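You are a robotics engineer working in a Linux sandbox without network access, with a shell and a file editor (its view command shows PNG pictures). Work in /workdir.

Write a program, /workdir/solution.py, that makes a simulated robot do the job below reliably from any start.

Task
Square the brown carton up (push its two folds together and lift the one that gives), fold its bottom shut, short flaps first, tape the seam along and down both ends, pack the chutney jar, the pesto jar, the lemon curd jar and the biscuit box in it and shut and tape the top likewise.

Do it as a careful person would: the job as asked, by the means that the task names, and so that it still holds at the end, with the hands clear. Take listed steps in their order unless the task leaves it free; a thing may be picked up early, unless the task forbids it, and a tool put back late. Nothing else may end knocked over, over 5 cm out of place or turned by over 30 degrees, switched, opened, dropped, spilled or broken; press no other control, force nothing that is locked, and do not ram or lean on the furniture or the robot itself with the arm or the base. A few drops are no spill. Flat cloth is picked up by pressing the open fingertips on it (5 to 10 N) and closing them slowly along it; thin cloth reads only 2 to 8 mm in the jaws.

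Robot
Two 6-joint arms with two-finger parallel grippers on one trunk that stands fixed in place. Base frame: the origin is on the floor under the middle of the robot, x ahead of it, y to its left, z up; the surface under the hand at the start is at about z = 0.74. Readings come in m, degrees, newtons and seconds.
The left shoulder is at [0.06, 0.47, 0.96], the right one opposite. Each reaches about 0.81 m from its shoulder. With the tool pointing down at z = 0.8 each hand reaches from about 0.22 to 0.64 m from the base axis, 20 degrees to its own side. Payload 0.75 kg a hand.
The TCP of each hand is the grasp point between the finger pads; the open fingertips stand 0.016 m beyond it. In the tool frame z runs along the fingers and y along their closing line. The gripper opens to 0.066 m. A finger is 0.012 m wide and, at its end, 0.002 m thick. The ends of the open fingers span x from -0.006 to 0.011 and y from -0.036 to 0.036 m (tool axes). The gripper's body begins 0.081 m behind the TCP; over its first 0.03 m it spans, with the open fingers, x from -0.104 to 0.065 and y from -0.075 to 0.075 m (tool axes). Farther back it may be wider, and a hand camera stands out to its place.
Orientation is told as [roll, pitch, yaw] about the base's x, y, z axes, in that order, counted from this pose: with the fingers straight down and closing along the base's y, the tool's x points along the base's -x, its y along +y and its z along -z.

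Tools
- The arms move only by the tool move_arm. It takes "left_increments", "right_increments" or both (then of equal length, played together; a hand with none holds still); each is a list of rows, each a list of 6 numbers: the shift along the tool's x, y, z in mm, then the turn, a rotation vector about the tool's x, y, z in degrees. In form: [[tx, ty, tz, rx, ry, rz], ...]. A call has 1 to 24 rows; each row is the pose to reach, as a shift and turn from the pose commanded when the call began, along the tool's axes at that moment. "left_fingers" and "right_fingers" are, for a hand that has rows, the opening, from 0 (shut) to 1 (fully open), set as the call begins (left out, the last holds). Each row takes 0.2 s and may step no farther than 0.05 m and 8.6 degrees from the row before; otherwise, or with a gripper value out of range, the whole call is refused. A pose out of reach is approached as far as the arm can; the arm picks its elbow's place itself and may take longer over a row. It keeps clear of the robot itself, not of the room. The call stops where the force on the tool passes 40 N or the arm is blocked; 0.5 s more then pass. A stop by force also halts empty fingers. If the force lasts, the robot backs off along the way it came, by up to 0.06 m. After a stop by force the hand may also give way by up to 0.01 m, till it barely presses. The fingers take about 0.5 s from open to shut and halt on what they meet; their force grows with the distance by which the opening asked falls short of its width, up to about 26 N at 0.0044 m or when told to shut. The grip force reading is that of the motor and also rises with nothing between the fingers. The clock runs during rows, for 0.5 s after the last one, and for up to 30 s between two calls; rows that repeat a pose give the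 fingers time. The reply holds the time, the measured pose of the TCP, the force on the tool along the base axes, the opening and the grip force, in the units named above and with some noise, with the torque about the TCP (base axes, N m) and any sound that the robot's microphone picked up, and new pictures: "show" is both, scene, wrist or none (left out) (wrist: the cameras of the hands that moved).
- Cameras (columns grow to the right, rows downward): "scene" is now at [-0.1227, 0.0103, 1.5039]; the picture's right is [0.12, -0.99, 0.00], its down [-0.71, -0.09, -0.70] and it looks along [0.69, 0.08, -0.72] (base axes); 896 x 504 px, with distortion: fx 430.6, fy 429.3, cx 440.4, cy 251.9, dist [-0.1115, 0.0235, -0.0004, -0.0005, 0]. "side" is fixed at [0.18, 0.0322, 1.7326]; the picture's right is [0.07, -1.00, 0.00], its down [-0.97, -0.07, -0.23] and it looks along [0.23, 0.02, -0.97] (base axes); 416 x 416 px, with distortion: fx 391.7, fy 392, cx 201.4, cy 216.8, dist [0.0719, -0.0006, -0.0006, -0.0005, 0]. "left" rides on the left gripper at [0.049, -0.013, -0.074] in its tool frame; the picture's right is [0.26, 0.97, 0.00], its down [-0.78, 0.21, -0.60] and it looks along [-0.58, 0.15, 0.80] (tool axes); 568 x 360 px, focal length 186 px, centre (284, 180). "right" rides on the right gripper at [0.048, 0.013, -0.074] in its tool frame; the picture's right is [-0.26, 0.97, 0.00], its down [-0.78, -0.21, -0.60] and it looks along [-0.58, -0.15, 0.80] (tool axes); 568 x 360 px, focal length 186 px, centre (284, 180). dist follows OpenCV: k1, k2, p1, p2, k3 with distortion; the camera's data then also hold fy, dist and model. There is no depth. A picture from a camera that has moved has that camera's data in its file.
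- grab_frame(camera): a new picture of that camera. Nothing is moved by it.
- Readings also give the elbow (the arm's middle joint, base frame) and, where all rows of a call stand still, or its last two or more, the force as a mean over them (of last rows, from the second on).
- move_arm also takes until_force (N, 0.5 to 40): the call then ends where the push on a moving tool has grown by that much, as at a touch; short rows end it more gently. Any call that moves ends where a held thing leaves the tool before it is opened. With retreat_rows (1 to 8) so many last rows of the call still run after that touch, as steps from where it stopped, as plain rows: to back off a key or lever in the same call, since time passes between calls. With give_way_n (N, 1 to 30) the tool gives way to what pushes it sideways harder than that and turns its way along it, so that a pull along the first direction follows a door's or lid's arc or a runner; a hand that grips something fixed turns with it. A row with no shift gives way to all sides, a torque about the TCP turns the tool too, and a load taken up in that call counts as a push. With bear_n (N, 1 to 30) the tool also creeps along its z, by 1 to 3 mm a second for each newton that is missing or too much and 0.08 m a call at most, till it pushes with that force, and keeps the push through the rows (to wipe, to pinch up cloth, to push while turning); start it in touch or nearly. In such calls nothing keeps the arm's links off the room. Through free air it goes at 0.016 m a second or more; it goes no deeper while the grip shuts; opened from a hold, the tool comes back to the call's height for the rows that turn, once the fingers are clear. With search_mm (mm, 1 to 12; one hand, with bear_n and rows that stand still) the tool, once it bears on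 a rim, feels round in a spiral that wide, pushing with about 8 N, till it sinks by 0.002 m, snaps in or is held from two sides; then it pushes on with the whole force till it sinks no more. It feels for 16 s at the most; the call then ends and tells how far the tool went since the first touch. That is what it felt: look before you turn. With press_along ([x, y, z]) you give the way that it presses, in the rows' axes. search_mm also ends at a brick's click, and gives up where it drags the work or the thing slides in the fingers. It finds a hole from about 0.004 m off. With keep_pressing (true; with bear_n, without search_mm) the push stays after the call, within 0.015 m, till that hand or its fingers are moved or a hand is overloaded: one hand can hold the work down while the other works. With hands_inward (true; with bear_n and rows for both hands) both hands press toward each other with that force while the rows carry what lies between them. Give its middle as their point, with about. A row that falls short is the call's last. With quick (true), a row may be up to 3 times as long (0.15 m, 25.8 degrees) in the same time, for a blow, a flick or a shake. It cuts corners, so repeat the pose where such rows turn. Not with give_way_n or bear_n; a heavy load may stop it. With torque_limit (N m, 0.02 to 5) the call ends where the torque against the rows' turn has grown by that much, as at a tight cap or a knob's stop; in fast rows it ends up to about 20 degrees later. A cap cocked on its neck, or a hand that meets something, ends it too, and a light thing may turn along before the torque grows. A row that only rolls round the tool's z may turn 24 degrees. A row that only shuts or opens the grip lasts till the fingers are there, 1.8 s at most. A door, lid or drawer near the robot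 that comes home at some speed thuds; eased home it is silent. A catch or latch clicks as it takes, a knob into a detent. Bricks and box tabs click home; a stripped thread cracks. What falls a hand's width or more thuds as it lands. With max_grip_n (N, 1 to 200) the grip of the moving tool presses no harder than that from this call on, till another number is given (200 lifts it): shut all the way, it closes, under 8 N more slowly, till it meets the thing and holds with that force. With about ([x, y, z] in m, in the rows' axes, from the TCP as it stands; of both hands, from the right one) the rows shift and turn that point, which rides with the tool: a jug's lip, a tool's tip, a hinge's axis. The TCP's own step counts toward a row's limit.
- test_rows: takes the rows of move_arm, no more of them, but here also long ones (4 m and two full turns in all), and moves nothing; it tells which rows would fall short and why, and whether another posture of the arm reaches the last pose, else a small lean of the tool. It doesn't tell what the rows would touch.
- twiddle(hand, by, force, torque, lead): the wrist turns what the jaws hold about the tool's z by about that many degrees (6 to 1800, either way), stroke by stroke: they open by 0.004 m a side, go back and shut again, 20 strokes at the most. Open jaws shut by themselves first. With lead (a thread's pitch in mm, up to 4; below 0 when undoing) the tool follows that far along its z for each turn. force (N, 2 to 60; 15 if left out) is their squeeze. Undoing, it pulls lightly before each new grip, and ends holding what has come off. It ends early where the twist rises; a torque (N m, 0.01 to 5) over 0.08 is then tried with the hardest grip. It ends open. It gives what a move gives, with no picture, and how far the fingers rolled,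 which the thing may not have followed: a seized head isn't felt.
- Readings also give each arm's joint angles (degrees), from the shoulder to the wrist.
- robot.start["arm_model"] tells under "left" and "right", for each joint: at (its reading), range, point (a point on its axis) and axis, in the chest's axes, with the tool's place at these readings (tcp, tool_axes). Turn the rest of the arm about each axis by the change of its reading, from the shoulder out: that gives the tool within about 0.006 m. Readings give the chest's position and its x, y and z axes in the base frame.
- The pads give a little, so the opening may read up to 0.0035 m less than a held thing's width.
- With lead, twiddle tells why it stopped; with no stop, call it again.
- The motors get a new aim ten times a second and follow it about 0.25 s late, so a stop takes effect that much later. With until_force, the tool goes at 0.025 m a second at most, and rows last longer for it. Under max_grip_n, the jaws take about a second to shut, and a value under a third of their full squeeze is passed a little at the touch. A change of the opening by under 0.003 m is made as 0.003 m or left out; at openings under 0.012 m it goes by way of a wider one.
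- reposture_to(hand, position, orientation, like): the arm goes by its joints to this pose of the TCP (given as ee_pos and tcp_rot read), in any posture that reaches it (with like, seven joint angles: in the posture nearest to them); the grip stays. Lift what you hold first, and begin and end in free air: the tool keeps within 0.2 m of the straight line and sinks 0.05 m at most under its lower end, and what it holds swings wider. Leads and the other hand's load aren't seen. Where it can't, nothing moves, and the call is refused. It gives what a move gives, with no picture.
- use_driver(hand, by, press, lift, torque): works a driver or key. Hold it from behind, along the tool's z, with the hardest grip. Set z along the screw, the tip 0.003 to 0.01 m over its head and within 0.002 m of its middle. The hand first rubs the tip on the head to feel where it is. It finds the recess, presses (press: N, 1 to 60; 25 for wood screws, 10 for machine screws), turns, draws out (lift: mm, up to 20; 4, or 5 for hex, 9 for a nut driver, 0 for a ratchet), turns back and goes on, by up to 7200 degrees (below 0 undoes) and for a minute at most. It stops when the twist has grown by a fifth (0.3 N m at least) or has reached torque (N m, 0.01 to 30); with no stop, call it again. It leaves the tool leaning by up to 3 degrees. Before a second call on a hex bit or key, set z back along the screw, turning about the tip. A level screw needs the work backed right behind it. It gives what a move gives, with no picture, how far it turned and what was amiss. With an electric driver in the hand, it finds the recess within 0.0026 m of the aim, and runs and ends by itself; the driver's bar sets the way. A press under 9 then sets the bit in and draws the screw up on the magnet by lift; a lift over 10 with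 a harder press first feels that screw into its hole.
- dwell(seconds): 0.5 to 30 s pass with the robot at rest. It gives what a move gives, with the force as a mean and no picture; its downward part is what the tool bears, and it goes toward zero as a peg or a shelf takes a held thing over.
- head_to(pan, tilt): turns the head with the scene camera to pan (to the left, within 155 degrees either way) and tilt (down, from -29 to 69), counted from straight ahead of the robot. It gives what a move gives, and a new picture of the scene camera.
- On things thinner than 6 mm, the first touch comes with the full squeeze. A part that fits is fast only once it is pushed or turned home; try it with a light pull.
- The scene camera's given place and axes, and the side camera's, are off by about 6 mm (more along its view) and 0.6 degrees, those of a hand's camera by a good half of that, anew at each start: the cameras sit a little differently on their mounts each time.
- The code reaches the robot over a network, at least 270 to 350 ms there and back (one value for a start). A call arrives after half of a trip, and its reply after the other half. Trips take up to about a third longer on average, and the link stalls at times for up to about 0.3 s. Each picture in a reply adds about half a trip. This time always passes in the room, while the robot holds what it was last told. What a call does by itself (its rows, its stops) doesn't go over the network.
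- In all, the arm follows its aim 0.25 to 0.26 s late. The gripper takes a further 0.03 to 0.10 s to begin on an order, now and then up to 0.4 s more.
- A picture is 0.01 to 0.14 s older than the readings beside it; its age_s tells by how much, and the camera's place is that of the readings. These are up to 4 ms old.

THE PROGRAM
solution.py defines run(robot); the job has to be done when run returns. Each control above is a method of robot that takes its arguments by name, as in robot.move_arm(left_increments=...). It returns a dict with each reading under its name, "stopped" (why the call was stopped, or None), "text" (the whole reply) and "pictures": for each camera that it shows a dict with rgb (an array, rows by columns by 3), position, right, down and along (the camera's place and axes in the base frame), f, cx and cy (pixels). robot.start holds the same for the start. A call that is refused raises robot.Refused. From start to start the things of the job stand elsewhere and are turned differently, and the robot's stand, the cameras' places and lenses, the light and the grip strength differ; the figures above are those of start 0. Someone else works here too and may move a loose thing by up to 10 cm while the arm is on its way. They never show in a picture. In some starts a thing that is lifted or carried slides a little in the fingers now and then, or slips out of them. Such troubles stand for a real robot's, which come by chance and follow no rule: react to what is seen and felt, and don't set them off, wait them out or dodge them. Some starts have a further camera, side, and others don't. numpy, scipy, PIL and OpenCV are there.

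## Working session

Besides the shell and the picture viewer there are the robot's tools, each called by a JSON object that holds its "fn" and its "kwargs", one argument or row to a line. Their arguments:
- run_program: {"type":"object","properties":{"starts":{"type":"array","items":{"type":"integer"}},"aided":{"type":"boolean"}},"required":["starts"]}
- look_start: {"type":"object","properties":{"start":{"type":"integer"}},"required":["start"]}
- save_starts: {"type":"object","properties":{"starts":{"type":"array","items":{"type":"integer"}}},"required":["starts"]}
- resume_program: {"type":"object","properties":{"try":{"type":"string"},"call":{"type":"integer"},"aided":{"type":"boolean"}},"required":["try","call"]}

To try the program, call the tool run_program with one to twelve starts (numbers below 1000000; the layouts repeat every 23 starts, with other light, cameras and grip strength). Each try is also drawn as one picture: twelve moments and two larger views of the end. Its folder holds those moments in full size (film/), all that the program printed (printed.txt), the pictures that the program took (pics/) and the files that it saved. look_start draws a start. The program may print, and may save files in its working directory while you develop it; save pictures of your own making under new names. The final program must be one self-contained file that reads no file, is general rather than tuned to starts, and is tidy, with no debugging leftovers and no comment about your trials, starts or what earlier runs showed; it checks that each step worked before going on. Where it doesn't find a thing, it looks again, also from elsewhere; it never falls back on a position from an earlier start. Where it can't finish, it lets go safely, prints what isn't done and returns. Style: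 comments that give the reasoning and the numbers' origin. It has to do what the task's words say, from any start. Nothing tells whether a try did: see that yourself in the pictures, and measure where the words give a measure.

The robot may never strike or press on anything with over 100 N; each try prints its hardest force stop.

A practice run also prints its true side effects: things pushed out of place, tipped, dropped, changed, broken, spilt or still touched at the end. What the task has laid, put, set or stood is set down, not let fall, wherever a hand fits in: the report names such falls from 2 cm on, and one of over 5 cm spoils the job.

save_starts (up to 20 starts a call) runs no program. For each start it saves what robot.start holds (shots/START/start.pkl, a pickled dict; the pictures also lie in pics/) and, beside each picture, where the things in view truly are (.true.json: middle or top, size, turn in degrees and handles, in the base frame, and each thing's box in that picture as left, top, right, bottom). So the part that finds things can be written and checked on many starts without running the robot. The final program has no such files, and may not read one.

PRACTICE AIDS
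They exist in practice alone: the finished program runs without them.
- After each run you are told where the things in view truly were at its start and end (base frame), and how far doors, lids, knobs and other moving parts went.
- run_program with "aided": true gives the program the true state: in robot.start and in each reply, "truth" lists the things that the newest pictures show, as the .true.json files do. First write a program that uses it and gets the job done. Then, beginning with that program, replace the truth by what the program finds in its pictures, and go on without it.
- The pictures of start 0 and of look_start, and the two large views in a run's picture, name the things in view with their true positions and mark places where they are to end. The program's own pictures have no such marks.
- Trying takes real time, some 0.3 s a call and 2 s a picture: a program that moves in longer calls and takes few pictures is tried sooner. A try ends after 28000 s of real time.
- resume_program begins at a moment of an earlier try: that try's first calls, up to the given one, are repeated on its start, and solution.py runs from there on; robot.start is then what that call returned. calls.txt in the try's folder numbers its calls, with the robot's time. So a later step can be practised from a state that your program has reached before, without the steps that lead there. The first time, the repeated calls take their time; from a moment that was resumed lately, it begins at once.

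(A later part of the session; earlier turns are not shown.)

{"fn": "run_program", "kwargs": {
  "starts": [274,277,242,251,230,267],
  "aided": true
}}

```text
start 274: the program ran to its end; ended at 722 s after 424 calls; force stops 0; side effects: none; picture: runs/141_start274/film.png
truly, at the start (base frame, m): brown carton middle [0.404, -0.083, 0.742], turned -57.0 degrees; chutney jar middle [0.587, 0.192, 0.778], turned 78.0 degrees; brown carton inside top [0.366, -0.107, 0.818], turned -57.0 degrees; pesto jar middle [0.507, 0.197, 0.778], turned 87.0 degrees; lemon curd jar middle [0.427, 0.203, 0.778], turned 96.0 degrees; biscuit box middle [0.347, 0.208, 0.774], turned 86.0 degrees; brown carton left bottom flap middle [0.319, -0.108, 0.748], turned to 0.0 degrees (shut 90.0, open 0.0); brown carton left wall middle [0.39, -0.062, 0.748], turned to 2.0 degrees (shut 90.0, open 0.0); brown carton front bottom flap middle [0.329, -0.131, 0.742], turned to 0.0 degrees (shut 90.0, open 0.0); brown carton left top flap middle [0.462, -0.017, 0.748], turned to 0.0 degrees (shut 90.0, open 0.0); brown carton front top flap middle [0.479, -0.036, 0.742], turned to 0.0 degrees (shut 90.0, open 0.0); brown carton back bottom flap middle [0.41, -0.258, 0.751], turned to 0.0 degrees (shut 90.0, open 0.0); brown carton back wall middle [0.485, -0.21, 0.751], turned to 178.0 degrees (shut 90.0, open 0.0); brown carton back top flap middle [0.559, -0.162, 0.751], turned to 0.0 degrees (shut 90.0, open 0.0); pantry tray middle [0.459, 0.201, 0.746], turned 86.0 degrees; red tape gun middle [0.519, -0.428, 0.769], turned 25.0 degrees
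truly, at the end (base frame, m): chutney jar middle [0.587, 0.192, 0.778], turned 78.0 degrees; brown carton inside top [0.372, -0.111, 0.911], turned 146.0 degrees; pesto jar middle [0.507, 0.197, 0.778], turned 87.0 degrees; lemon curd jar middle [0.427, 0.203, 0.778], turned 96.0 degrees; biscuit box middle [0.347, 0.208, 0.774], turned 86.0 degrees; brown carton back bottom flap middle [0.345, -0.139, 0.917], turned to 90.2 degrees (shut 90.0, open 0.0); brown carton back wall middle [0.324, -0.171, 0.866], turned to 92.5 degrees (shut 90.0, open 0.0); brown carton left bottom flap middle [0.423, -0.143, 0.913], turned to 90.0 degrees (shut 90.0, open 0.0); brown carton right bottom flap middle [0.315, -0.075, 0.913], turned to 90.0 degrees (shut 90.0, open 0.0); brown carton front bottom flap middle [0.393, -0.079, 0.917], turned to 90.3 degrees (shut 90.0, open 0.0); brown carton left wall middle [0.454, -0.165, 0.866], turned to 87.5 degrees (shut 90.0, open 0.0); brown carton right wall middle [0.284, -0.053, 0.866], turned to 87.5 degrees (shut 90.0, open 0.0); brown carton back top flap middle [0.324, -0.171, 0.778], turned to 1.1 degrees (shut 90.0, open 0.0); brown carton left top flap middle [0.455, -0.166, 0.782], turned to -1.2 degrees (shut 90.0, open 0.0); pantry tray middle [0.459, 0.201, 0.746], turned 86.0 degrees; brown carton front top flap middle [0.414, -0.047, 0.778], turned to 1.2 degrees (shut 90.0, open 0.0)
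truly, parts that move: brown carton left bottom flap turns from 90 (shut) to 0 (open) degrees: 0 at the start, -1.7 to 99.9 on the way, 90 at the end; brown carton left wall turns from 90 (shut) to 0 (open) degrees: 2 at the start, 2 to 135 on the way, 87.5 at the end; brown carton front bottom flap turns from 90 (shut) to 0 (open) degrees: 0 at the start, -54.7 to 90.3 on the way, 90.3 at the end; brown carton left top flap turns from 90 (shut) to 0 (open) degrees: 0 at the start, -1.4 to 0 on the way, -1.2 at the end; brown carton front top flap turns from 90 (shut) to 0 (open) degrees: 0 at the start, -1.4 to 4.9 on the way, 1.2 at the end; brown carton back bottom flap turns from 90 (shut) to 0 (open) degrees: 0 at the start, -13.3 to 90.3 on the way, 90.2 at the end; brown carton back wall turns from 90 (shut) to 0 (open) degrees: 178 at the start, 45 to 178 on the way, 92.5 at the end; brown carton back top flap turns from 90 (shut) to 0 (open) degrees: 0 at the start, -2 to 4.8 on the way, 1.1 at the end
CRASH TypeError("taped() got an unexpected keyword argument 'glossy'")

start 277: the program ran to its end; ended at 719 s after 411 calls; force stops 0; side effects: none; picture: runs/141_start277/film.png
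truly, at the start (base frame, m): brown carton middle [0.42, -0.156, 0.742], turned -81.0 degrees; chutney jar middle [0.479, 0.147, 0.778], turned -77.0 degrees; brown carton inside top [0.376, -0.163, 0.818], turned -81.0 degrees; pesto jar middle [0.554, 0.175, 0.778], turned -68.0 degrees; lemon curd jar middle [0.629, 0.203, 0.778], turned -59.0 degrees; biscuit box middle [0.704, 0.231, 0.774], turned -69.0 degrees; brown carton left bottom flap middle [0.332, -0.145, 0.748], turned to 0.0 degrees (shut 90.0, open 0.0); brown carton front bottom flap middle [0.333, -0.171, 0.742], turned to 0.0 degrees (shut 90.0, open 0.0); brown carton left wall middle [0.416, -0.131, 0.748], turned to 2.0 degrees (shut 90.0, open 0.0); brown carton left top flap middle [0.5, -0.117, 0.748], turned to 0.0 degrees (shut 90.0, open 0.0); brown carton front top flap middle [0.508, -0.142, 0.742], turned to 0.0 degrees (shut 90.0, open 0.0); brown carton back bottom flap middle [0.357, -0.319, 0.751], turned to 0.0 degrees (shut 90.0, open 0.0); brown carton back wall middle [0.445, -0.304, 0.751], turned to 178.0 degrees (shut 90.0, open 0.0); brown carton back top flap middle [0.533, -0.289, 0.751], turned to 0.0 degrees (shut 90.0, open 0.0)
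truly, at the end (base frame, m): chutney jar middle [0.479, 0.147, 0.778], turned -77.0 degrees; brown carton inside top [0.367, -0.105, 0.911], turned 148.0 degrees; pesto jar middle [0.554, 0.175, 0.778], turned -68.0 degrees; lemon curd jar middle [0.629, 0.203, 0.778], turned -59.0 degrees; biscuit box middle [0.704, 0.231, 0.774], turned -69.0 degrees; brown carton back bottom flap middle [0.341, -0.134, 0.917], turned to 90.2 degrees (shut 90.0, open 0.0); brown carton back wall middle [0.321, -0.166, 0.866], turned to 92.6 degrees (shut 90.0, open 0.0); brown carton left bottom flap middle [0.419, -0.135, 0.913], turned to 89.9 degrees (shut 90.0, open 0.0); brown carton right bottom flap middle [0.309, -0.071, 0.913], turned to 89.9 degrees (shut 90.0, open 0.0); brown carton front bottom flap middle [0.387, -0.072, 0.917], turned to 90.2 degrees (shut 90.0, open 0.0); brown carton left wall middle [0.45, -0.157, 0.866], turned to 87.4 degrees (shut 90.0, open 0.0); brown carton right wall middle [0.277, -0.049, 0.866], turned to 87.4 degrees (shut 90.0, open 0.0); brown carton back top flap middle [0.321, -0.166, 0.778], turned to 1.3 degrees (shut 90.0, open 0.0); brown carton left top flap middle [0.451, -0.157, 0.782], turned to -1.2 degrees (shut 90.0, open 0.0); brown carton front top flap middle [0.407, -0.039, 0.778], turned to -0.3 degrees (shut 90.0, open 0.0); yellow napkin middle [0.471, 0.499, 0.742], its own corners [[0.65, 0.323, 0.74], [0.651, 0.676, 0.74], [0.29, 0.673, 0.74], [0.29, 0.324, 0.74]], 100% lying open
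truly, parts that move: brown carton left bottom flap turns from 90 (shut) to 0 (open) degrees: 0 at the start, -1.7 to 96.8 on the way, 89.9 at the end; brown carton front bottom flap turns from 90 (shut) to 0 (open) degrees: 0 at the start, -53.7 to 90.3 on the way, 90.2 at the end; brown carton left wall turns from 90 (shut) to 0 (open) degrees: 2 at the start, 2 to 135 on the way, 87.4 at the end; brown carton left top flap turns from 90 (shut) to 0 (open) degrees: 0 at the start, -1.4 to 0 on the way, -1.2 at the end; brown carton front top flap turns from 90 (shut) to 0 (open) degrees: 0 at the start, -1.8 to 3.1 on the way, -0.3 at the end; brown carton back bottom flap turns from 90 (shut) to 0 (open) degrees: 0 at the start, -14.6 to 90.3 on the way, 90.2 at the end; brown carton back wall turns from 90 (shut) to 0 (open) degrees: 178 at the start, 45 to 178 on the way, 92.6 at the end; brown carton back top flap turns from 90 (shut) to 0 (open) degrees: 0 at the start, -1.1 to 4.2 on the way, 1.3 at the end
CRASH TypeError("taped() got an unexpected keyword argument 'glossy'")

start 242: the program ran to its end; ended at 694 s after 411 calls; force stops 0; side effects: none; picture: runs/141_start242/film.png
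truly, at the start (base frame, m): brown carton middle [0.467, -0.067, 0.742], turned -79.0 degrees; chutney jar middle [0.617, 0.203, 0.778], turned 83.0 degrees; brown carton inside top [0.423, -0.075, 0.818], turned -79.0 degrees; pesto jar middle [0.537, 0.201, 0.778], turned 92.0 degrees; lemon curd jar middle [0.457, 0.2, 0.778], turned 101.0 degrees; biscuit box middle [0.377, 0.198, 0.774], turned 91.0 degrees; brown carton left bottom flap middle [0.379, -0.059, 0.748], turned to 0.0 degrees (shut 90.0, open 0.0); brown carton front bottom flap middle [0.38, -0.084, 0.742], turned to 0.0 degrees (shut 90.0, open 0.0); pantry tray middle [0.489, 0.2, 0.746], turned 91.0 degrees; brown carton left wall middle [0.462, -0.042, 0.748], turned to 2.0 degrees (shut 90.0, open 0.0); brown carton back bottom flap middle [0.409, -0.231, 0.751], turned to 0.0 degrees (shut 90.0, open 0.0); brown carton back wall middle [0.496, -0.214, 0.751], turned to 178.0 degrees (shut 90.0, open 0.0); brown carton left top flap middle [0.545, -0.025, 0.748], turned to 0.0 degrees (shut 90.0, open 0.0); brown carton front top flap middle [0.554, -0.049, 0.742], turned to 0.0 degrees (shut 90.0, open 0.0); brown carton back top flap middle [0.583, -0.196, 0.751], turned to 0.0 degrees (shut 90.0, open 0.0)
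truly, at the end (base frame, m): chutney jar middle [0.617, 0.203, 0.778], turned 83.0 degrees; brown carton inside top [0.371, -0.111, 0.911], turned 143.0 degrees; pesto jar middle [0.537, 0.201, 0.778], turned 92.0 degrees; lemon curd jar middle [0.457, 0.2, 0.778], turned 101.0 degrees; biscuit box middle [0.377, 0.198, 0.774], turned 91.0 degrees; brown carton back bottom flap middle [0.343, -0.138, 0.917], turned to 90.2 degrees (shut 90.0, open 0.0); brown carton back wall middle [0.32, -0.168, 0.866], turned to 92.6 degrees (shut 90.0, open 0.0); brown carton left bottom flap middle [0.42, -0.146, 0.913], turned to 90.0 degrees (shut 90.0, open 0.0); brown carton right bottom flap middle [0.317, -0.072, 0.913], turned to 90.0 degrees (shut 90.0, open 0.0); brown carton front bottom flap middle [0.394, -0.08, 0.917], turned to 90.3 degrees (shut 90.0, open 0.0); brown carton left wall middle [0.45, -0.17, 0.866], turned to 87.4 degrees (shut 90.0, open 0.0); brown carton back top flap middle [0.32, -0.168, 0.778], turned to 0.5 degrees (shut 90.0, open 0.0); brown carton left top flap middle [0.45, -0.171, 0.782], turned to -1.1 degrees (shut 90.0, open 0.0); brown carton front top flap middle [0.417, -0.05, 0.778], turned to 1.4 degrees (shut 90.0, open 0.0); pantry tray middle [0.489, 0.2, 0.746], turned 91.0 degrees; yellow napkin middle [0.471, 0.499, 0.742], its own corners [[0.65, 0.323, 0.74], [0.651, 0.676, 0.74], [0.29, 0.673, 0.74], [0.29, 0.324, 0.74]], 100% lying open
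truly, parts that move: brown carton left bottom flap turns from 90 (shut) to 0 (open) degrees: 0 at the start, -0.7 to 96.9 on the way, 90 at the end; brown carton front bottom flap turns from 90 (shut) to 0 (open) degrees: 0 at the start, -52.4 to 90.3 on the way, 90.3 at the end; brown carton left wall turns from 90 (shut) to 0 (open) degrees: 2 at the start, 2 to 135 on the way, 87.4 at the end; brown carton back bottom flap turns from 90 (shut) to 0 (open) degrees: 0 at the start, -14.3 to 90.3 on the way, 90.2 at the end; brown carton back wall turns from 90 (shut) to 0 (open) degrees: 178 at the start, 45 to 178 on the way, 92.6 at the end; brown carton left top flap turns from 90 (shut) to 0 (open) degrees: 0 at the start, -1.2 to 0 on the way, -1.1 at the end; brown carton front top flap turns from 90 (shut) to 0 (open) degrees: 0 at the start, -0.8 to 3.9 on the way, 1.4 at the end; brown carton back top flap turns from 90 (shut) to 0 (open) degrees: 0 at the start, -1.6 to 5.9 on the way, 0.5 at the end
CRASH TypeError("taped() got an unexpected keyword argument 'glossy'")

start 251: the program ran to its end; ended at 675 s after 399 calls; force stops 0; side effects: none; picture: runs/141_start251/film.png
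truly, at the start (base frame, m): brown carton middle [0.404, -0.084, 0.742], turned -58.0 degrees; chutney jar middle [0.587, 0.192, 0.778], turned 78.0 degrees; brown carton inside top [0.366, -0.108, 0.818], turned -58.0 degrees; pesto jar middle [0.507, 0.197, 0.778], turned 87.0 degrees; lemon curd jar middle [0.427, 0.202, 0.778], turned 96.0 degrees; biscuit box middle [0.347, 0.208, 0.774], turned 86.0 degrees; brown carton left bottom flap middle [0.319, -0.108, 0.748], turned to 0.0 degrees (shut 90.0, open 0.0); brown carton front bottom flap middle [0.329, -0.131, 0.742], turned to 0.0 degrees (shut 90.0, open 0.0); brown carton left wall middle [0.39, -0.062, 0.748], turned to 2.0 degrees (shut 90.0, open 0.0); pantry tray middle [0.459, 0.2, 0.746], turned 86.0 degrees; brown carton left top flap middle [0.462, -0.017, 0.748], turned to 0.0 degrees (shut 90.0, open 0.0); brown carton back bottom flap middle [0.41, -0.258, 0.751], turned to 0.0 degrees (shut 90.0, open 0.0); brown carton front top flap middle [0.479, -0.036, 0.742], turned to 0.0 degrees (shut 90.0, open 0.0); brown carton back wall middle [0.484, -0.21, 0.751], turned to 178.0 degrees (shut 90.0, open 0.0); brown carton back top flap middle [0.559, -0.162, 0.751], turned to 0.0 degrees (shut 90.0, open 0.0)
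truly, at the end (base frame, m): chutney jar middle [0.587, 0.192, 0.778], turned 78.0 degrees; brown carton inside top [0.37, -0.114, 0.911], turned 149.0 degrees; pesto jar middle [0.507, 0.197, 0.778], turned 87.0 degrees; lemon curd jar middle [0.427, 0.202, 0.778], turned 96.0 degrees; biscuit box middle [0.347, 0.208, 0.774], turned 86.0 degrees; brown carton back bottom flap middle [0.345, -0.144, 0.917], turned to 90.2 degrees (shut 90.0, open 0.0); brown carton back wall middle [0.325, -0.176, 0.866], turned to 92.5 degrees (shut 90.0, open 0.0); brown carton left bottom flap middle [0.423, -0.144, 0.913], turned to 90.0 degrees (shut 90.0, open 0.0); brown carton right bottom flap middle [0.312, -0.08, 0.913], turned to 90.0 degrees (shut 90.0, open 0.0); brown carton front bottom flap middle [0.39, -0.081, 0.917], turned to 90.3 degrees (shut 90.0, open 0.0); brown carton left wall middle [0.455, -0.165, 0.866], turned to 87.5 degrees (shut 90.0, open 0.0); brown carton right wall middle [0.281, -0.059, 0.866], turned to 87.5 degrees (shut 90.0, open 0.0); brown carton back top flap middle [0.326, -0.176, 0.778], turned to 1.0 degrees (shut 90.0, open 0.0); brown carton left top flap middle [0.455, -0.166, 0.782], turned to -1.2 degrees (shut 90.0, open 0.0); pantry tray middle [0.459, 0.2, 0.746], turned 86.0 degrees; brown carton front top flap middle [0.41, -0.048, 0.778], turned to 0.5 degrees (shut 90.0, open 0.0)
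truly, parts that move: brown carton left bottom flap turns from 90 (shut) to 0 (open) degrees: 0 at the start, -1.3 to 97.9 on the way, 90 at the end; brown carton front bottom flap turns from 90 (shut) to 0 (open) degrees: 0 at the start, -53.7 to 90.3 on the way, 90.3 at the end; brown carton left wall turns from 90 (shut) to 0 (open) degrees: 2 at the start, 2 to 135 on the way, 87.5 at the end; brown carton left top flap turns from 90 (shut) to 0 (open) degrees: 0 at the start, -1.4 to 0 on the way, -1.2 at the end; brown carton back bottom flap turns from 90 (shut) to 0 (open) degrees: 0 at the start, -13.5 to 90.3 on the way, 90.2 at the end; brown carton front top flap turns from 90 (shut) to 0 (open) degrees: 0 at the start, -2.4 to 3.8 on the way, 0.5 at the end; brown carton back wall turns from 90 (shut) to 0 (open) degrees: 178 at the start, 45 to 178 on the way, 92.5 at the end; brown carton back top flap turns from 90 (shut) to 0 (open) degrees: 0 at the start, -2 to 4.4 on the way, 1 at the end
CRASH TypeError("taped() got an unexpected keyword argument 'glossy'")

start 230: the program ran to its end; ended at 645 s after 378 calls; force stops 0; side effects: none; picture: runs/141_start230/film.png
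truly, at the start (base frame, m): brown carton middle [0.358, 0.006, 0.742], turned -72.0 degrees; chutney jar middle [0.684, 0.192, 0.778], turned 73.0 degrees; brown carton inside top [0.316, -0.008, 0.818], turned -72.0 degrees; pesto jar middle [0.605, 0.204, 0.778], turned 82.0 degrees; lemon curd jar middle [0.526, 0.217, 0.778], turned 91.0 degrees; biscuit box middle [0.447, 0.229, 0.774], turned 81.0 degrees; brown carton left wall middle [0.351, 0.03, 0.748], turned to 2.0 degrees (shut 90.0, open 0.0); brown carton back wall middle [0.404, -0.137, 0.751], turned to 178.0 degrees (shut 90.0, open 0.0); brown carton left bottom flap middle [0.27, 0.004, 0.748], turned to 0.0 degrees (shut 90.0, open 0.0); brown carton front bottom flap middle [0.274, -0.021, 0.742], turned to 0.0 degrees (shut 90.0, open 0.0); brown carton back bottom flap middle [0.319, -0.164, 0.751], turned to 0.0 degrees (shut 90.0, open 0.0); brown carton left top flap middle [0.432, 0.055, 0.748], turned to 0.0 degrees (shut 90.0, open 0.0); brown carton front top flap middle [0.443, 0.033, 0.742], turned to 0.0 degrees (shut 90.0, open 0.0); brown carton back top flap middle [0.488, -0.11, 0.751], turned to 0.0 degrees (shut 90.0, open 0.0); pantry tray middle [0.558, 0.212, 0.746], turned 81.0 degrees; yellow napkin middle [0.421, 0.549, 0.742], its own corners [[0.6, 0.373, 0.74], [0.601, 0.726, 0.74], [0.24, 0.723, 0.74], [0.24, 0.374, 0.74]], 100% lying open
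truly, at the end (base frame, m): brown carton middle [0.411, -0.045, 0.866], turned 144.0 degrees; chutney jar middle [0.684, 0.192, 0.778], turned 73.0 degrees; brown carton inside top [0.366, -0.108, 0.911], turned 144.0 degrees; pesto jar middle [0.605, 0.204, 0.778], turned 82.0 degrees; lemon curd jar middle [0.526, 0.217, 0.778], turned 91.0 degrees; biscuit box middle [0.447, 0.229, 0.774], turned 81.0 degrees; brown carton back bottom flap middle [0.339, -0.135, 0.917], turned to 90.2 degrees (shut 90.0, open 0.0); brown carton back wall middle [0.316, -0.166, 0.866], turned to 92.5 degrees (shut 90.0, open 0.0); brown carton left bottom flap middle [0.417, -0.142, 0.913], turned to 90.0 degrees (shut 90.0, open 0.0); brown carton right bottom flap middle [0.311, -0.07, 0.913], turned to 90.0 degrees (shut 90.0, open 0.0); brown carton front bottom flap middle [0.389, -0.076, 0.917], turned to 90.3 degrees (shut 90.0, open 0.0); brown carton left wall middle [0.447, -0.165, 0.866], turned to 87.5 degrees (shut 90.0, open 0.0); brown carton right wall middle [0.281, -0.047, 0.866], turned to 87.5 degrees (shut 90.0, open 0.0); brown carton back top flap middle [0.317, -0.165, 0.778], turned to 2.1 degrees (shut 90.0, open 0.0); brown carton left top flap middle [0.447, -0.166, 0.782], turned to -1.2 degrees (shut 90.0, open 0.0); brown carton front top flap middle [0.41, -0.046, 0.778], turned to 1.9 degrees (shut 90.0, open 0.0)
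truly, parts that move: brown carton left wall turns from 90 (shut) to 0 (open) degrees: 2 at the start, 2 to 135 on the way, 87.5 at the end; brown carton back wall turns from 90 (shut) to 0 (open) degrees: 178 at the start, 45 to 178 on the way, 92.5 at the end; brown carton left bottom flap turns from 90 (shut) to 0 (open) degrees: 0 at the start, -2.1 to 97.7 on the way, 90 at the end; brown carton front bottom flap turns from 90 (shut) to 0 (open) degrees: 0 at the start, -56 to 90.3 on the way, 90.3 at the end; brown carton back bottom flap turns from 90 (shut) to 0 (open) degrees: 0 at the start, -14 to 90.3 on the way, 90.2 at the end; brown carton left top flap turns from 90 (shut) to 0 (open) degrees: 0 at the start, -1.3 to 0 on the way, -1.2 at the end; brown carton front top flap turns from 90 (shut) to 0 (open) degrees: 0 at the start, -1.5 to 4.9 on the way, 1.9 at the end; brown carton back top flap turns from 90 (shut) to 0 (open) degrees: 0 at the start, -0.6 to 5.6 on the way, 2.1 at the end
CRASH TypeError("taped() got an unexpected keyword argument 'glossy'")

start 267: the program ran to its end; ended at 678 s after 397 calls; force stops 0; side effects: none; picture: runs/141_start267/film.png
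truly, at the start (base frame, m): brown carton middle [0.448, -0.103, 0.742], turned -62.0 degrees; chutney jar middle [0.353, 0.166, 0.778], turned -107.0 degrees; brown carton inside top [0.409, -0.124, 0.818], turned -62.0 degrees; pesto jar middle [0.432, 0.153, 0.778], turned -98.0 degrees; lemon curd jar middle [0.511, 0.14, 0.778], turned -89.0 degrees; biscuit box middle [0.59, 0.127, 0.774], turned -99.0 degrees; brown carton left bottom flap middle [0.362, -0.121, 0.748], turned to 0.0 degrees (shut 90.0, open 0.0); pantry tray middle [0.479, 0.145, 0.746], turned -99.0 degrees; brown carton front bottom flap middle [0.37, -0.145, 0.742], turned to 0.0 degrees (shut 90.0, open 0.0); brown carton left wall middle [0.436, -0.081, 0.748], turned to 2.0 degrees (shut 90.0, open 0.0); brown carton back bottom flap middle [0.441, -0.277, 0.751], turned to 0.0 degrees (shut 90.0, open 0.0); brown carton left top flap middle [0.511, -0.041, 0.748], turned to 0.0 degrees (shut 90.0, open 0.0); brown carton front top flap middle [0.527, -0.061, 0.742], turned to 0.0 degrees (shut 90.0, open 0.0); brown carton back wall middle [0.519, -0.235, 0.751], turned to 178.0 degrees (shut 90.0, open 0.0)
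truly, at the end (base frame, m): brown carton middle [0.407, -0.043, 0.866], turned 148.0 degrees; chutney jar middle [0.353, 0.166, 0.778], turned -107.0 degrees; brown carton inside top [0.367, -0.108, 0.911], turned 148.0 degrees; pesto jar middle [0.432, 0.153, 0.778], turned -98.0 degrees; lemon curd jar middle [0.511, 0.14, 0.778], turned -89.0 degrees; biscuit box middle [0.59, 0.127, 0.774], turned -99.0 degrees; brown carton back bottom flap middle [0.341, -0.138, 0.917], turned to 90.2 degrees (shut 90.0, open 0.0); brown carton back wall middle [0.32, -0.17, 0.866], turned to 92.6 degrees (shut 90.0, open 0.0); brown carton left bottom flap middle [0.419, -0.139, 0.913], turned to 90.0 degrees (shut 90.0, open 0.0); brown carton right bottom flap middle [0.309, -0.074, 0.913], turned to 90.0 degrees (shut 90.0, open 0.0); brown carton front bottom flap middle [0.387, -0.076, 0.917], turned to 90.3 degrees (shut 90.0, open 0.0); brown carton left wall middle [0.45, -0.161, 0.866], turned to 87.4 degrees (shut 90.0, open 0.0); brown carton right wall middle [0.278, -0.052, 0.866], turned to 87.4 degrees (shut 90.0, open 0.0); brown carton back top flap middle [0.32, -0.17, 0.778], turned to 0.2 degrees (shut 90.0, open 0.0); brown carton left top flap middle [0.451, -0.161, 0.782], turned to -1.2 degrees (shut 90.0, open 0.0); brown carton front top flap middle [0.407, -0.044, 0.778], turned to 1.6 degrees (shut 90.0, open 0.0)
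truly, parts that move: brown carton left bottom flap turns from 90 (shut) to 0 (open) degrees: 0 at the start, -0.4 to 100 on the way, 90 at the end; brown carton front bottom flap turns from 90 (shut) to 0 (open) degrees: 0 at the start, -53.8 to 90.3 on the way, 90.3 at the end; brown carton left wall turns from 90 (shut) to 0 (open) degrees: 2 at the start, 2 to 135 on the way, 87.4 at the end; brown carton back bottom flap turns from 90 (shut) to 0 (open) degrees: 0 at the start, -13.7 to 90.3 on the way, 90.2 at the end; brown carton left top flap turns from 90 (shut) to 0 (open) degrees: 0 at the start, -1.3 to 0 on the way, -1.2 at the end; brown carton front top flap turns from 90 (shut) to 0 (open) degrees: 0 at the start, -2.5 to 5 on the way, 1.6 at the end; brown carton back wall turns from 90 (shut) to 0 (open) degrees: 178 at the start, 45 to 178 on the way, 92.6 at the end; brown carton back top flap turns from 90 (shut) to 0 (open) degrees: 0 at the start, -1.3 to 4.8 on the way, 0.2 at the end
CRASH TypeError("taped() got an unexpected keyword argument 'glossy'")
```

```bash
cd /workdir && ls && cat fin.sh mk.sh && diff -r src old/src_140; grep -n "taped" dev/*.py | head -20
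```

```text
L
TR
TS
TT
TU
__pycache__
dev
fin.sh
mk.sh
old
pics
runs
shots
solution.py
src
start0
v
#!/bin/bash
cd /workdir; cat src/*.py > solution.py; python3 -m py_compile solution.py
#!/bin/bash
cd /workdir; cat src/*.py dev/hooks.py "$@" > solution.py; python3 -m py_compile solution.py
diff -r src/a_core.py old/src_140/a_core.py
28c28
< warnings.filterwarnings("ignore", message="Gimbal lock|All-NaN slice")
---
> warnings.filterwarnings("ignore", message="Gimbal lock")
diff -r src/b_vision2.py old/src_140/b_vision2.py
68,69c68,69
<     Glare and blur take most of the frame's contrast, so only its shape counts.  It matches by over 0.8, in full sun
<     by 0.65, and better than anything else; from close by and aslant it may be 0.6, but then it is known where to look.
---
>     Glare and blur take most of the frame's contrast, so only its shape counts.  It matches by over 0.8, and
>     nothing else by 0.7; from close by and aslant it may be 0.6, but then it is known where to look.
92c92
<     return [(plan.point(cell), heading(yaw))] if score > (0.62 if half > 0.1 else 0.55) else []
---
>     return [(plan.point(cell), heading(yaw))] if score > (0.73 if half > 0.1 else 0.55) else []
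diff -r src/h_pack.py old/src_140/h_pack.py
31,33c31
<     found = [Thing(lid) for lid in find_jars(view, around, half)]
<     if all(thing.jar for thing in job.packed):  # with the box gone, the best match would be some other pale patch
<         found += [Thing(*box) for box in find_biscuits(view, around, half)]
---
>     found = [*map(Thing, find_jars(view, around, half)), *(Thing(*box) for box in find_biscuits(view, around, half))]
dev/dry.py:68:        globals()['taped']=lambda *a:True; globals()['find_seat']=lambda job,c:SEATED; globals()['check_hold']=globals()['check_shut']=lambda *a:None
dev/hooks.py:130:def taped(view,start,along,across,length,f=taped):
```

```bash
cd /workdir && cat src/f_tape.py
```

```text
# ----------------------------------------------------------------------------
# Taping.  Lifted by the front of its handle, the gun swings nose down between the pads till the handle's tail
# rests against the gripper, after 46 to 54 degrees.  That is its seat.
# ----------------------------------------------------------------------------
SEAT = 49.0
HANDLE = 0.022  # its thickness, as the jaws read it


def seated(seat):
    """The held gun in the tool's frame: its axes (nose, left, the roller's axle) and the middle of its roller."""
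    axes = turn(Y, -seat) @ np.diag([1.0, -1.0, -1.0])
    return axes, axes @ vec(0.202, -0.033, 0.011)


def holds_gun(arm):
    return HANDLE - 0.004 < arm.gap < 0.04  # askew, it reads more


def gun_grasp(arm, gun, lift=0.0):
    """The hand on the lying gun's handle, or on the way up from it, on which the roller stays put.

    The hand leans a little to keep the wrist bent, and turns off the handle's line where the wrist's range ends.
    """
    point, nose = flat(gun.front) - gun.nose * 0.03, gun.nose
    for skew in sorted(range(-14, 15), key=abs):
        way = turn(Z, skew) @ nose
        axes = tool_axes(leaning(way, 8)[:, 2], way)
        low, high = (arm.plain((point + Z * (TABLE + z), axes)) for z in (0.026, 0.25))
        if min(room(low - arm.offsets), room(high - arm.offsets)) > 3.5 and low[5] * high[5] > 0:
            return point + nose * np.interp(lift, (0.03, 0.12), (0, 0.04)) + Z * (TABLE + 0.026 + lift), axes
    raise Failed("the right hand cannot reach the tape gun")


def take_gun(job):
    body = job.body
    left, right = body.arms
    seam, push = left.goal, left.push
    for _ in range(4):
        body.travel({right: ASIDE}, fingers={right: 1})
        job.seek_gun()
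        body.travel({right: (gun_grasp(right, job.gun)[0] + Z * 0.17, gun_grasp(right, job.gun)[1])})
        found = find_gun(job.eyes.look("right"), job.gun.front, 0.2)
        if found is None or found.side != 1 or np.linalg.norm(flat(found.front - job.gun.front)) > 0.025:
            continue
        job.gun = found
        point, axes = gun_grasp(right, found)
        body.travel({right: (point + Z * 0.05, axes)})
        body.place({right: (point, axes)}, step=0.012)
        body.grip({right: 0}, max_grip_n=11)  # in a hard grip it would not swing
        if holds_gun(right):
            job.gun_home = job.gun_home or found
            right.load = 2.0, seated(SEAT)[1] / 2
            try:
                body.move({right: [gun_grasp(right, found, lift) for lift in (0.06, 0.12, 0.22)]}, step=0.012, rest=3)
            except Stopped:  # the gun has slipped out, and the stop has taken the left hand's push off the seam
                body.reposture(left, left.posture((seam[0] + Z * 0.012, seam[1])))
                body.move({left: seam}, push={left: push}, step=0.004)
            body.grip({right: 0}, max_grip_n=200)
            if holds_gun(right):
                right.nose = seated(SEAT)[1]
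                return
        right.load = 0.0, Z
        body.grip({right: 1}, max_grip_n=200)
        body.move({right: (flat(right.goal[0]) + Z * 0.95, right.goal[1])})
    raise Failed("the right hand does not get hold of the tape gun")


def return_gun(job):
    body, right = job.body, job.body.right
    q = right.posture(gun_grasp(right, job.gun_home, 0.22))
    body.travel({right: vec(q[0], *right.goal_joints[1:])})  # the gun stands out by 0.2 m: it turns far from the carton
    body.travel({right: q}, rest=2)
    right.nose, right.load = Z * TIP, (0.0, Z)
    body.move({right: [gun_grasp(right, job.gun_home, lift) for lift in (0.12, 0.06, 0.002)]}, step=0.01)
    body.grip({right: 1})
    job.gun, job.gun_home = job.gun_home, None
    body.move({right: right.shifted(Z * 0.15)})
    body.travel({right: PARKED})


def on_handle(point, nose, camera, pitch, roll=0):
    """The hand across the gun's handle, camera toward the nose (1) or the tail (-1), leaning toward the nose by `pitch`."""
    return point, turn(nose, roll) @ tool_axes(leaning(nose, pitch)[:, 2], nose * camera)


def bring_gun_home(job):
    """Take the fallen gun near its tail, from where it hangs straight down, and lay it in its place with the roll up."""
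    body, right = job.body, job.body.right
    (front, nose, side), home = job.gun, job.gun_home
    behind, length = 0.09, 0.28  # from the grip to the handle's front, and to 2 cm beyond the nose

    def arc(front, nose, angle, stretch):
        """The grip's place with the gun raised by this angle.  Its nose is always drawn: pushed, it would jam."""
        cosine, sine = heading(angle)[:2]
        return flat(front) + nose * (stretch * length * (1 - cosine) - behind) + Z * (TABLE + 0.024 + length * sine)

    def rising(angle, camera, pitch, roll):
        stretch = np.clip(((GUN_SIDE - front) @ nose + behind) / length, -0.3, 0.6)
        return on_handle(arc(front, nose, angle, stretch), nose, camera, pitch * (1 - angle / 90), roll * (1 - angle / 90))

    def wrist_room(*poses):
        return min(room(right.plain(pose)) for pose in poses) * 0.003

    obstacles, face = gun_posts(*job.gun), side or 1
    grasp = max(itertools.product((-face, face), range(-40, 41, 10), range(-24, 25, 12)), key=lambda grasp: min(
        0.02, leeway(right, rising(0, *grasp), obstacles, job.carton), wrist_room(rising(90, *grasp)))
        - (abs(grasp[1]) + abs(grasp[2])) * 1e-5)
    point, axes = rising(0, *grasp)
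    body.travel({right: (point + Z * 0.12, axes)}, fingers={right: 1})
    body.move({right: (point + Z * 0.05, axes)})
    body.place({right: (point, axes)}, step=0.012)
    body.grip({right: 0}, max_grip_n=11)
    try:
        if not holds_gun(right):
            return
        body.move({right: [rising(angle, *grasp) for angle in range(15, 91, 15)]}, step=0.015)
        # The face that was up now looks the way that the nose did.  The gun is drawn down well within reach and
        # then slid into place; the wrist's range may ask for a skew.
        ways = [[on_handle(arc(home.front - way * max(0, home.front[0] - 0.46) * (angle > 2), way, angle, 1.1), way,
                           grasp[0] * face, min(angle * 0.8, 40)) for angle in range(82, 0, -10)]
                for way in (turn(Z, skew) @ home.nose for skew in (0, -7, 7, -14, 14))]
        way = max(ways, key=lambda poses: min(0.015, wrist_room(*poses)))
        body.travel({right: (way[-2][0] + Z * (length - 0.04), way[-1][1])}, rest=3)
        body.grip({right: 0}, max_grip_n=200)  # now the nose goes along as the hand leans
        body.move({right: way}, step=0.012)
        if not side:  # on edge, it topples from 26 degrees on
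            body.move({right: (way[-1][0] + Z * 0.025, turn(home.nose, 50) @ way[-1][1])})
    finally:
        body.grip({right: 1}, max_grip_n=200)
        body.move({right: [backed(right.goal, 0.05), (flat(right.goal[0]) + Z * max(0.97, right.goal[0][2]), right.goal[1])]})


def view_gun(job):
    """See from above how the gun lies.  All of it shows only where it lies across the hand camera's picture."""
    body, right = job.body, job.body.right
    body.travel({right: ASIDE}, fingers={right: 1})
    spot = job.seek("tape gun", lambda view: find_red(view, GUN_SIDE, 0.4), right, GUN_SIDE)
    out = flat(spot - right.shoulder)
    over = flat(right.shoulder) + unit(out) * min(np.linalg.norm(out), 0.54) + Z * 0.98  # farther out, the hand would lean
    for swing in (90, 30, -30, -90):
        back = turn(Z, swing) @ -unit(out)
        body.travel({right: tips_at(over + back * 0.02, tool_axes(-Z, back))})
        found = find_gun(job.eyes.look("right"), spot, 0.3)
        if found and abs(found.nose @ back) < 0.65:
            return found
    raise Failed("the fallen tape gun does not look as it should")


def recover_gun(job):
    """After the gun has slipped out of the hand: put it back where it was."""
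    for _ in range(4):
        job.gun, home = view_gun(job), job.gun_home
        if job.gun.side == 1 and np.linalg.norm(job.gun.front - home.front) < 0.035 and job.gun.nose @ home.nose > 0.95:
            job.gun_home = None
            return job.body.travel({job.body.right: PARKED})
        bring_gun_home(job)
    raise Failed("the fallen tape gun is not back in its place")


def roller_at(carton, seat, along, height, slope, roll=0.0):
    """The hand's pose that has the roller's middle `along` the seam and `height` over the shut flaps.

    The handle stands `slope` degrees up from the way of travel; `roll` turns the gun about the seam.
    """
    a, s = carton.along, carton.side
    gun, roller = seated(seat)
    nose = -turn(s, -slope) @ a
    axes = turn(a, roll) @ np.column_stack([nose, np.cross(s, nose), s]) @ gun.T
    return carton.lid + a * along + Z * height - axes @ roller, axes


def find_seat(job, seat):
    """See where the held gun's tape is, from a guess of the seat: a degree of swing moves it by 3 mm.

    The tape is a band 48 mm wide, with a log ratio of red to blue of 0.9 and more where card has 0.7.  Seen
    aslant, it seems 4 to 8 mm farther right than it is.  That is left in, as the gun can only swing to the right.
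    """
    point, axes = job.body.right.pose
    gun, roller = seated(seat)
    nose, left, axle = (axes @ gun).T
    colours = job.eyes.look().strip(point + axes @ roller - left * 0.01 - nose * 0.012, -nose, axle, 0.025)
    tint = np.clip(np.median(colours[..., 0] - colours[..., 2], 0), 0.3, 0.9)
    band = np.correlate(tint, np.repeat((-1 / 16, 0, 1 / 45, 0, -1 / 16), (8, 4, 45, 4, 8)), "valid")
    if band.max() < 0.35 or band.argmax() in (0, len(band) - 1):
        return None
    return seat - (band.argmax() - len(band) // 2) / 3.2


def lay_tape(job):
    """Lay the tape up the far wall, along the seam and down the near wall, and cut it there.

    The roller (12 mm radius) touches a wall 115 mm from the middle.  The gun lays tape only while its handle
    is within 110 degrees of the way of travel and the roller presses with some 5 N; it is heard to rip off
    the roll.
    """
    body = job.body
    left, right = body.arms
    carton = squared(job.locate(HELD, guess=job.carton.but(upper=90)))
    a, s = carton.along, carton.side
    point, axes = roller_at(carton, SEAT, -0.145, 0.02, 112, -14)
    body.travel({right: (point + s * 0.13, axes)}, rest=2)
    seat = find_seat(job, SEAT)
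    if seat is None:
        raise Failed("the tape gun does not sit in the hand as it should")
    right.nose = seated(seat)[1]

    def roll(*stages, push=None, step=0.005):
        body.move({right: [roller_at(carton, seat, *stage) for stage in stages]}, step=step, swing=3,
                  push=None if push is None else {right: push})

    def level():
        return (right.pose[0] + right.pose[1] @ right.nose - carton.lid)[2]

    # On the far wall a steady push pries the jaws open, so the tape is dabbed on, with the handle as flat as
    # the arm allows: with the wrist more than 0.52 m out, a weak shoulder no longer lifts the gun.  For each
    # millimetre that a dab pries them open, the roller sinks by 12 mm and the gun swings back by 0.9 degrees.
    for slope in range(136, 110, -2):
        pose = roller_at(carton, seat, -0.13, -0.02, slope, -14)
        if right.span(pose) < 0.57 and np.linalg.norm(flat(backed(pose, HAND)[0] - right.shoulder)) < 0.52:
            break
    roll((-0.14, -0.038, slope, -14), step=0.02)
    body.place({right: roller_at(carton, seat, -0.13, -0.038, slope, -14)})
    pries = {6: 0, 8: 0.0003, 9: 0.0007}  # by the dab's force
    for height in (-0.038, -0.021, -0.002)[job.passes % 3:]:  # the farther it has swung, the weaker the hold
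        for force, pry in pries.items():
            roll((-0.128, height + 12 * pry, slope, -14), push=0 * Z, step=0.01)
            body.heard.clear()
            roll((-0.112, height + 12 * pry, slope, -14), push=a * force, step=0.03)
            pries[force], seat = max(pry, right.gap - HANDLE), seat - 900 * max(0, right.gap - HANDLE)
            if body.heard:
                break
    roll((-0.125, 0.002, slope, -14), push=0 * Z)
    roll((-0.118, 0.025, slope - 12, -14), (-0.085, 0.024, 84))  # pressed down sooner, it catches on the edge
    seat = find_seat(job, seat) or seat
    body.place({right: roller_at(carton, seat, -0.085, 0.024, 84)})
    # Pressed down too hard, the hand gives sideways and the gun swings: so the height is found by touch.
    body.feel({right: -Z}, 0.027, lag=0.0015, step=0.003)
    for _ in range(4):
        low = level() - 0.004
        roll((-0.085, low, 84), push=-Z * 4)
        if level() > low + 0.002:
            break
    else:
        raise Failed("the roller does not meet the carton")
    body.heard.clear()
    roll((-0.005, low, 100))
    if "rip" not in body.heard:
        raise Failed("the tape does not take")

    # Half taped, the flaps stay shut: the left hand leaves the seam and holds the carton by its left edge.
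    body.move({left: [left.shifted(Z * 0.03 + a * 0.01), left.shifted(Z * 0.05 + a * 0.05 - s * 0.08),
                      left.shifted(Z * 0.05 + a * 0.05 - s * 0.16)]}, push={left: 0 * Z}, step=0.015)
    point, axes = tips_at(on_flap(carton, LEFT, 90, 0.021, 0.002) - a * 0.035, leaning(turn(Z, 16) @ s, 48))
    body.travel({left: (point + Z * 0.04 - s * 0.05, axes)})
    body.place({left: (point + Z * 0.02, axes)})
    body.move({left: (point, axes)}, push={left: -Z * 8}, step=0.006)

    carton = carton.but(centre=carton.centre - s * 0.007 * (job.passes % 2))  # after a miss, allow for more swing
    job.passes += 1
    roll((0.03, low, 85), (0.06, 0.008, 65), (0.095, 0.008, 47))
    roll((0.13, 0.010, 33), push=-Z)
    # The pressed roller hangs a centimetre and more below its goal.  On the low, upright carton the gripper is
    # rolled up to clear the robot's platform down to a depth of 36 mm.  On the high one it is rolled down, to
    # spare the shoulder, and where the jaws have proved weak the handle is flatter, which shortens the push's lever.
    deepest, slope, lean = (0.036, 16, 8) if carton.lower.min() > 45 else (0.04, max(9, 18 - 7000 * pries[8]), -8)
    roll((0.135, 0.0, slope, lean), push=0 * Z)
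    for depth in np.arange(0.002, 0.04, 0.005):
        roll((0.111, -depth, slope, lean), push=-a * 5)
        if level() < 0.003 - deepest or right.lag[2] < -0.001:
            break
    roll((0.113, -depth - 0.008, 21, lean))
    roll((0.115, -depth - 0.008, 55))  # the blade meets the tape at about 48 degrees
    roll((0.145, -depth, 52), (0.145, 0.06, 60), push=0 * Z, step=0.01)
    body.move({right: right.shifted(s * 0.2 + Z * 0.05)})
    body.move({left: [left.shifted(Z * 0.03), left.shifted(Z * 0.1 - s * 0.08)]}, push={left: 0 * Z}, step=0.012)
    body.travel({left: PARKED})


def taped(view, start, along, across, length, glossy=False):
    """Whether tape lies on every 20 mm of a line, by the colour 8 to 18 mm from it against that 30 to 42 mm from it.

    Tape raises the log ratio of red to blue by 0.2 and more, the blur of tape nearby by up to 0.1.  Where it
    mirrors the lamp it is brighter instead, the two adding up to 0.16 and more.
    """
    colours = view.strip(start, along, across, length)
    cells = colours.reshape(-1, 20, *colours.shape[1:])[:, 6:14].mean(1)
    aside = abs(np.arange(cells.shape[1]) - cells.shape[1] // 2)
    change = cells[:, (aside >= 8) & (aside <= 18)].mean(1) - cells[:, (aside >= 30) & (aside <= 42)].mean(1)
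    return (change[:, 0] - change[:, 2] + glossy * change.mean(1).clip(0)).min() > 0.125


def check_tape(job):
    """Whether tape runs along the whole seam and 40 mm down either end.  The far one takes the hand's camera."""
    body, right = job.body, job.body.right
    carton = squared(job.locate(TAPED, guess=job.carton.but(upper=90)))
    a, s = carton.along, carton.side
    near, far = (carton.lid + a * (LENGTH / 2 + BOARD) * sign for sign in (1, -1))
    scene = job.eyes.look()
    back = unit(s * 0.5 - a)
    body.travel({right: tips_at(far + back * 0.11 + Z * 0.05, leaning(-back, -15))}, fingers={right: 1})
    hand = job.eyes.look("right")
    body.travel({right: PARKED})
    return (taped(scene, far + a * BOARD, a, s, LENGTH, glossy=True)
            and taped(scene, near, -Z, s, 0.04) and taped(hand, far, -Z, s, 0.04))


def seal(job):
    """Fold the upper end shut and tape it, or do what is left of that after a mishap."""
    if job.gun_home:
        recover_gun(job)
    carton = job.locate(STANDING)
    if carton.lower.min() < 45:
        if carton.upper[RIGHT] < 25 and (abs(carton.corner - 90) > 15 or astray(carton, bottom_up(job)) > 0.035):
            square_up(job)
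    elif carton.upper.max() < 10:
        draw_to(job, standing(job.free_place(0.34, -0.12, TAPING, 0.065, 0.03), TAPING, shut=True))
    if not (is_shut(job.carton) and check_tape(job)):
        for step in (fold_flaps, take_gun, lay_tape, return_gun):
            step(job)
        if not check_tape(job):
            raise Failed("the tape does not cover the seam and both ends")
    job.passes = 0
```

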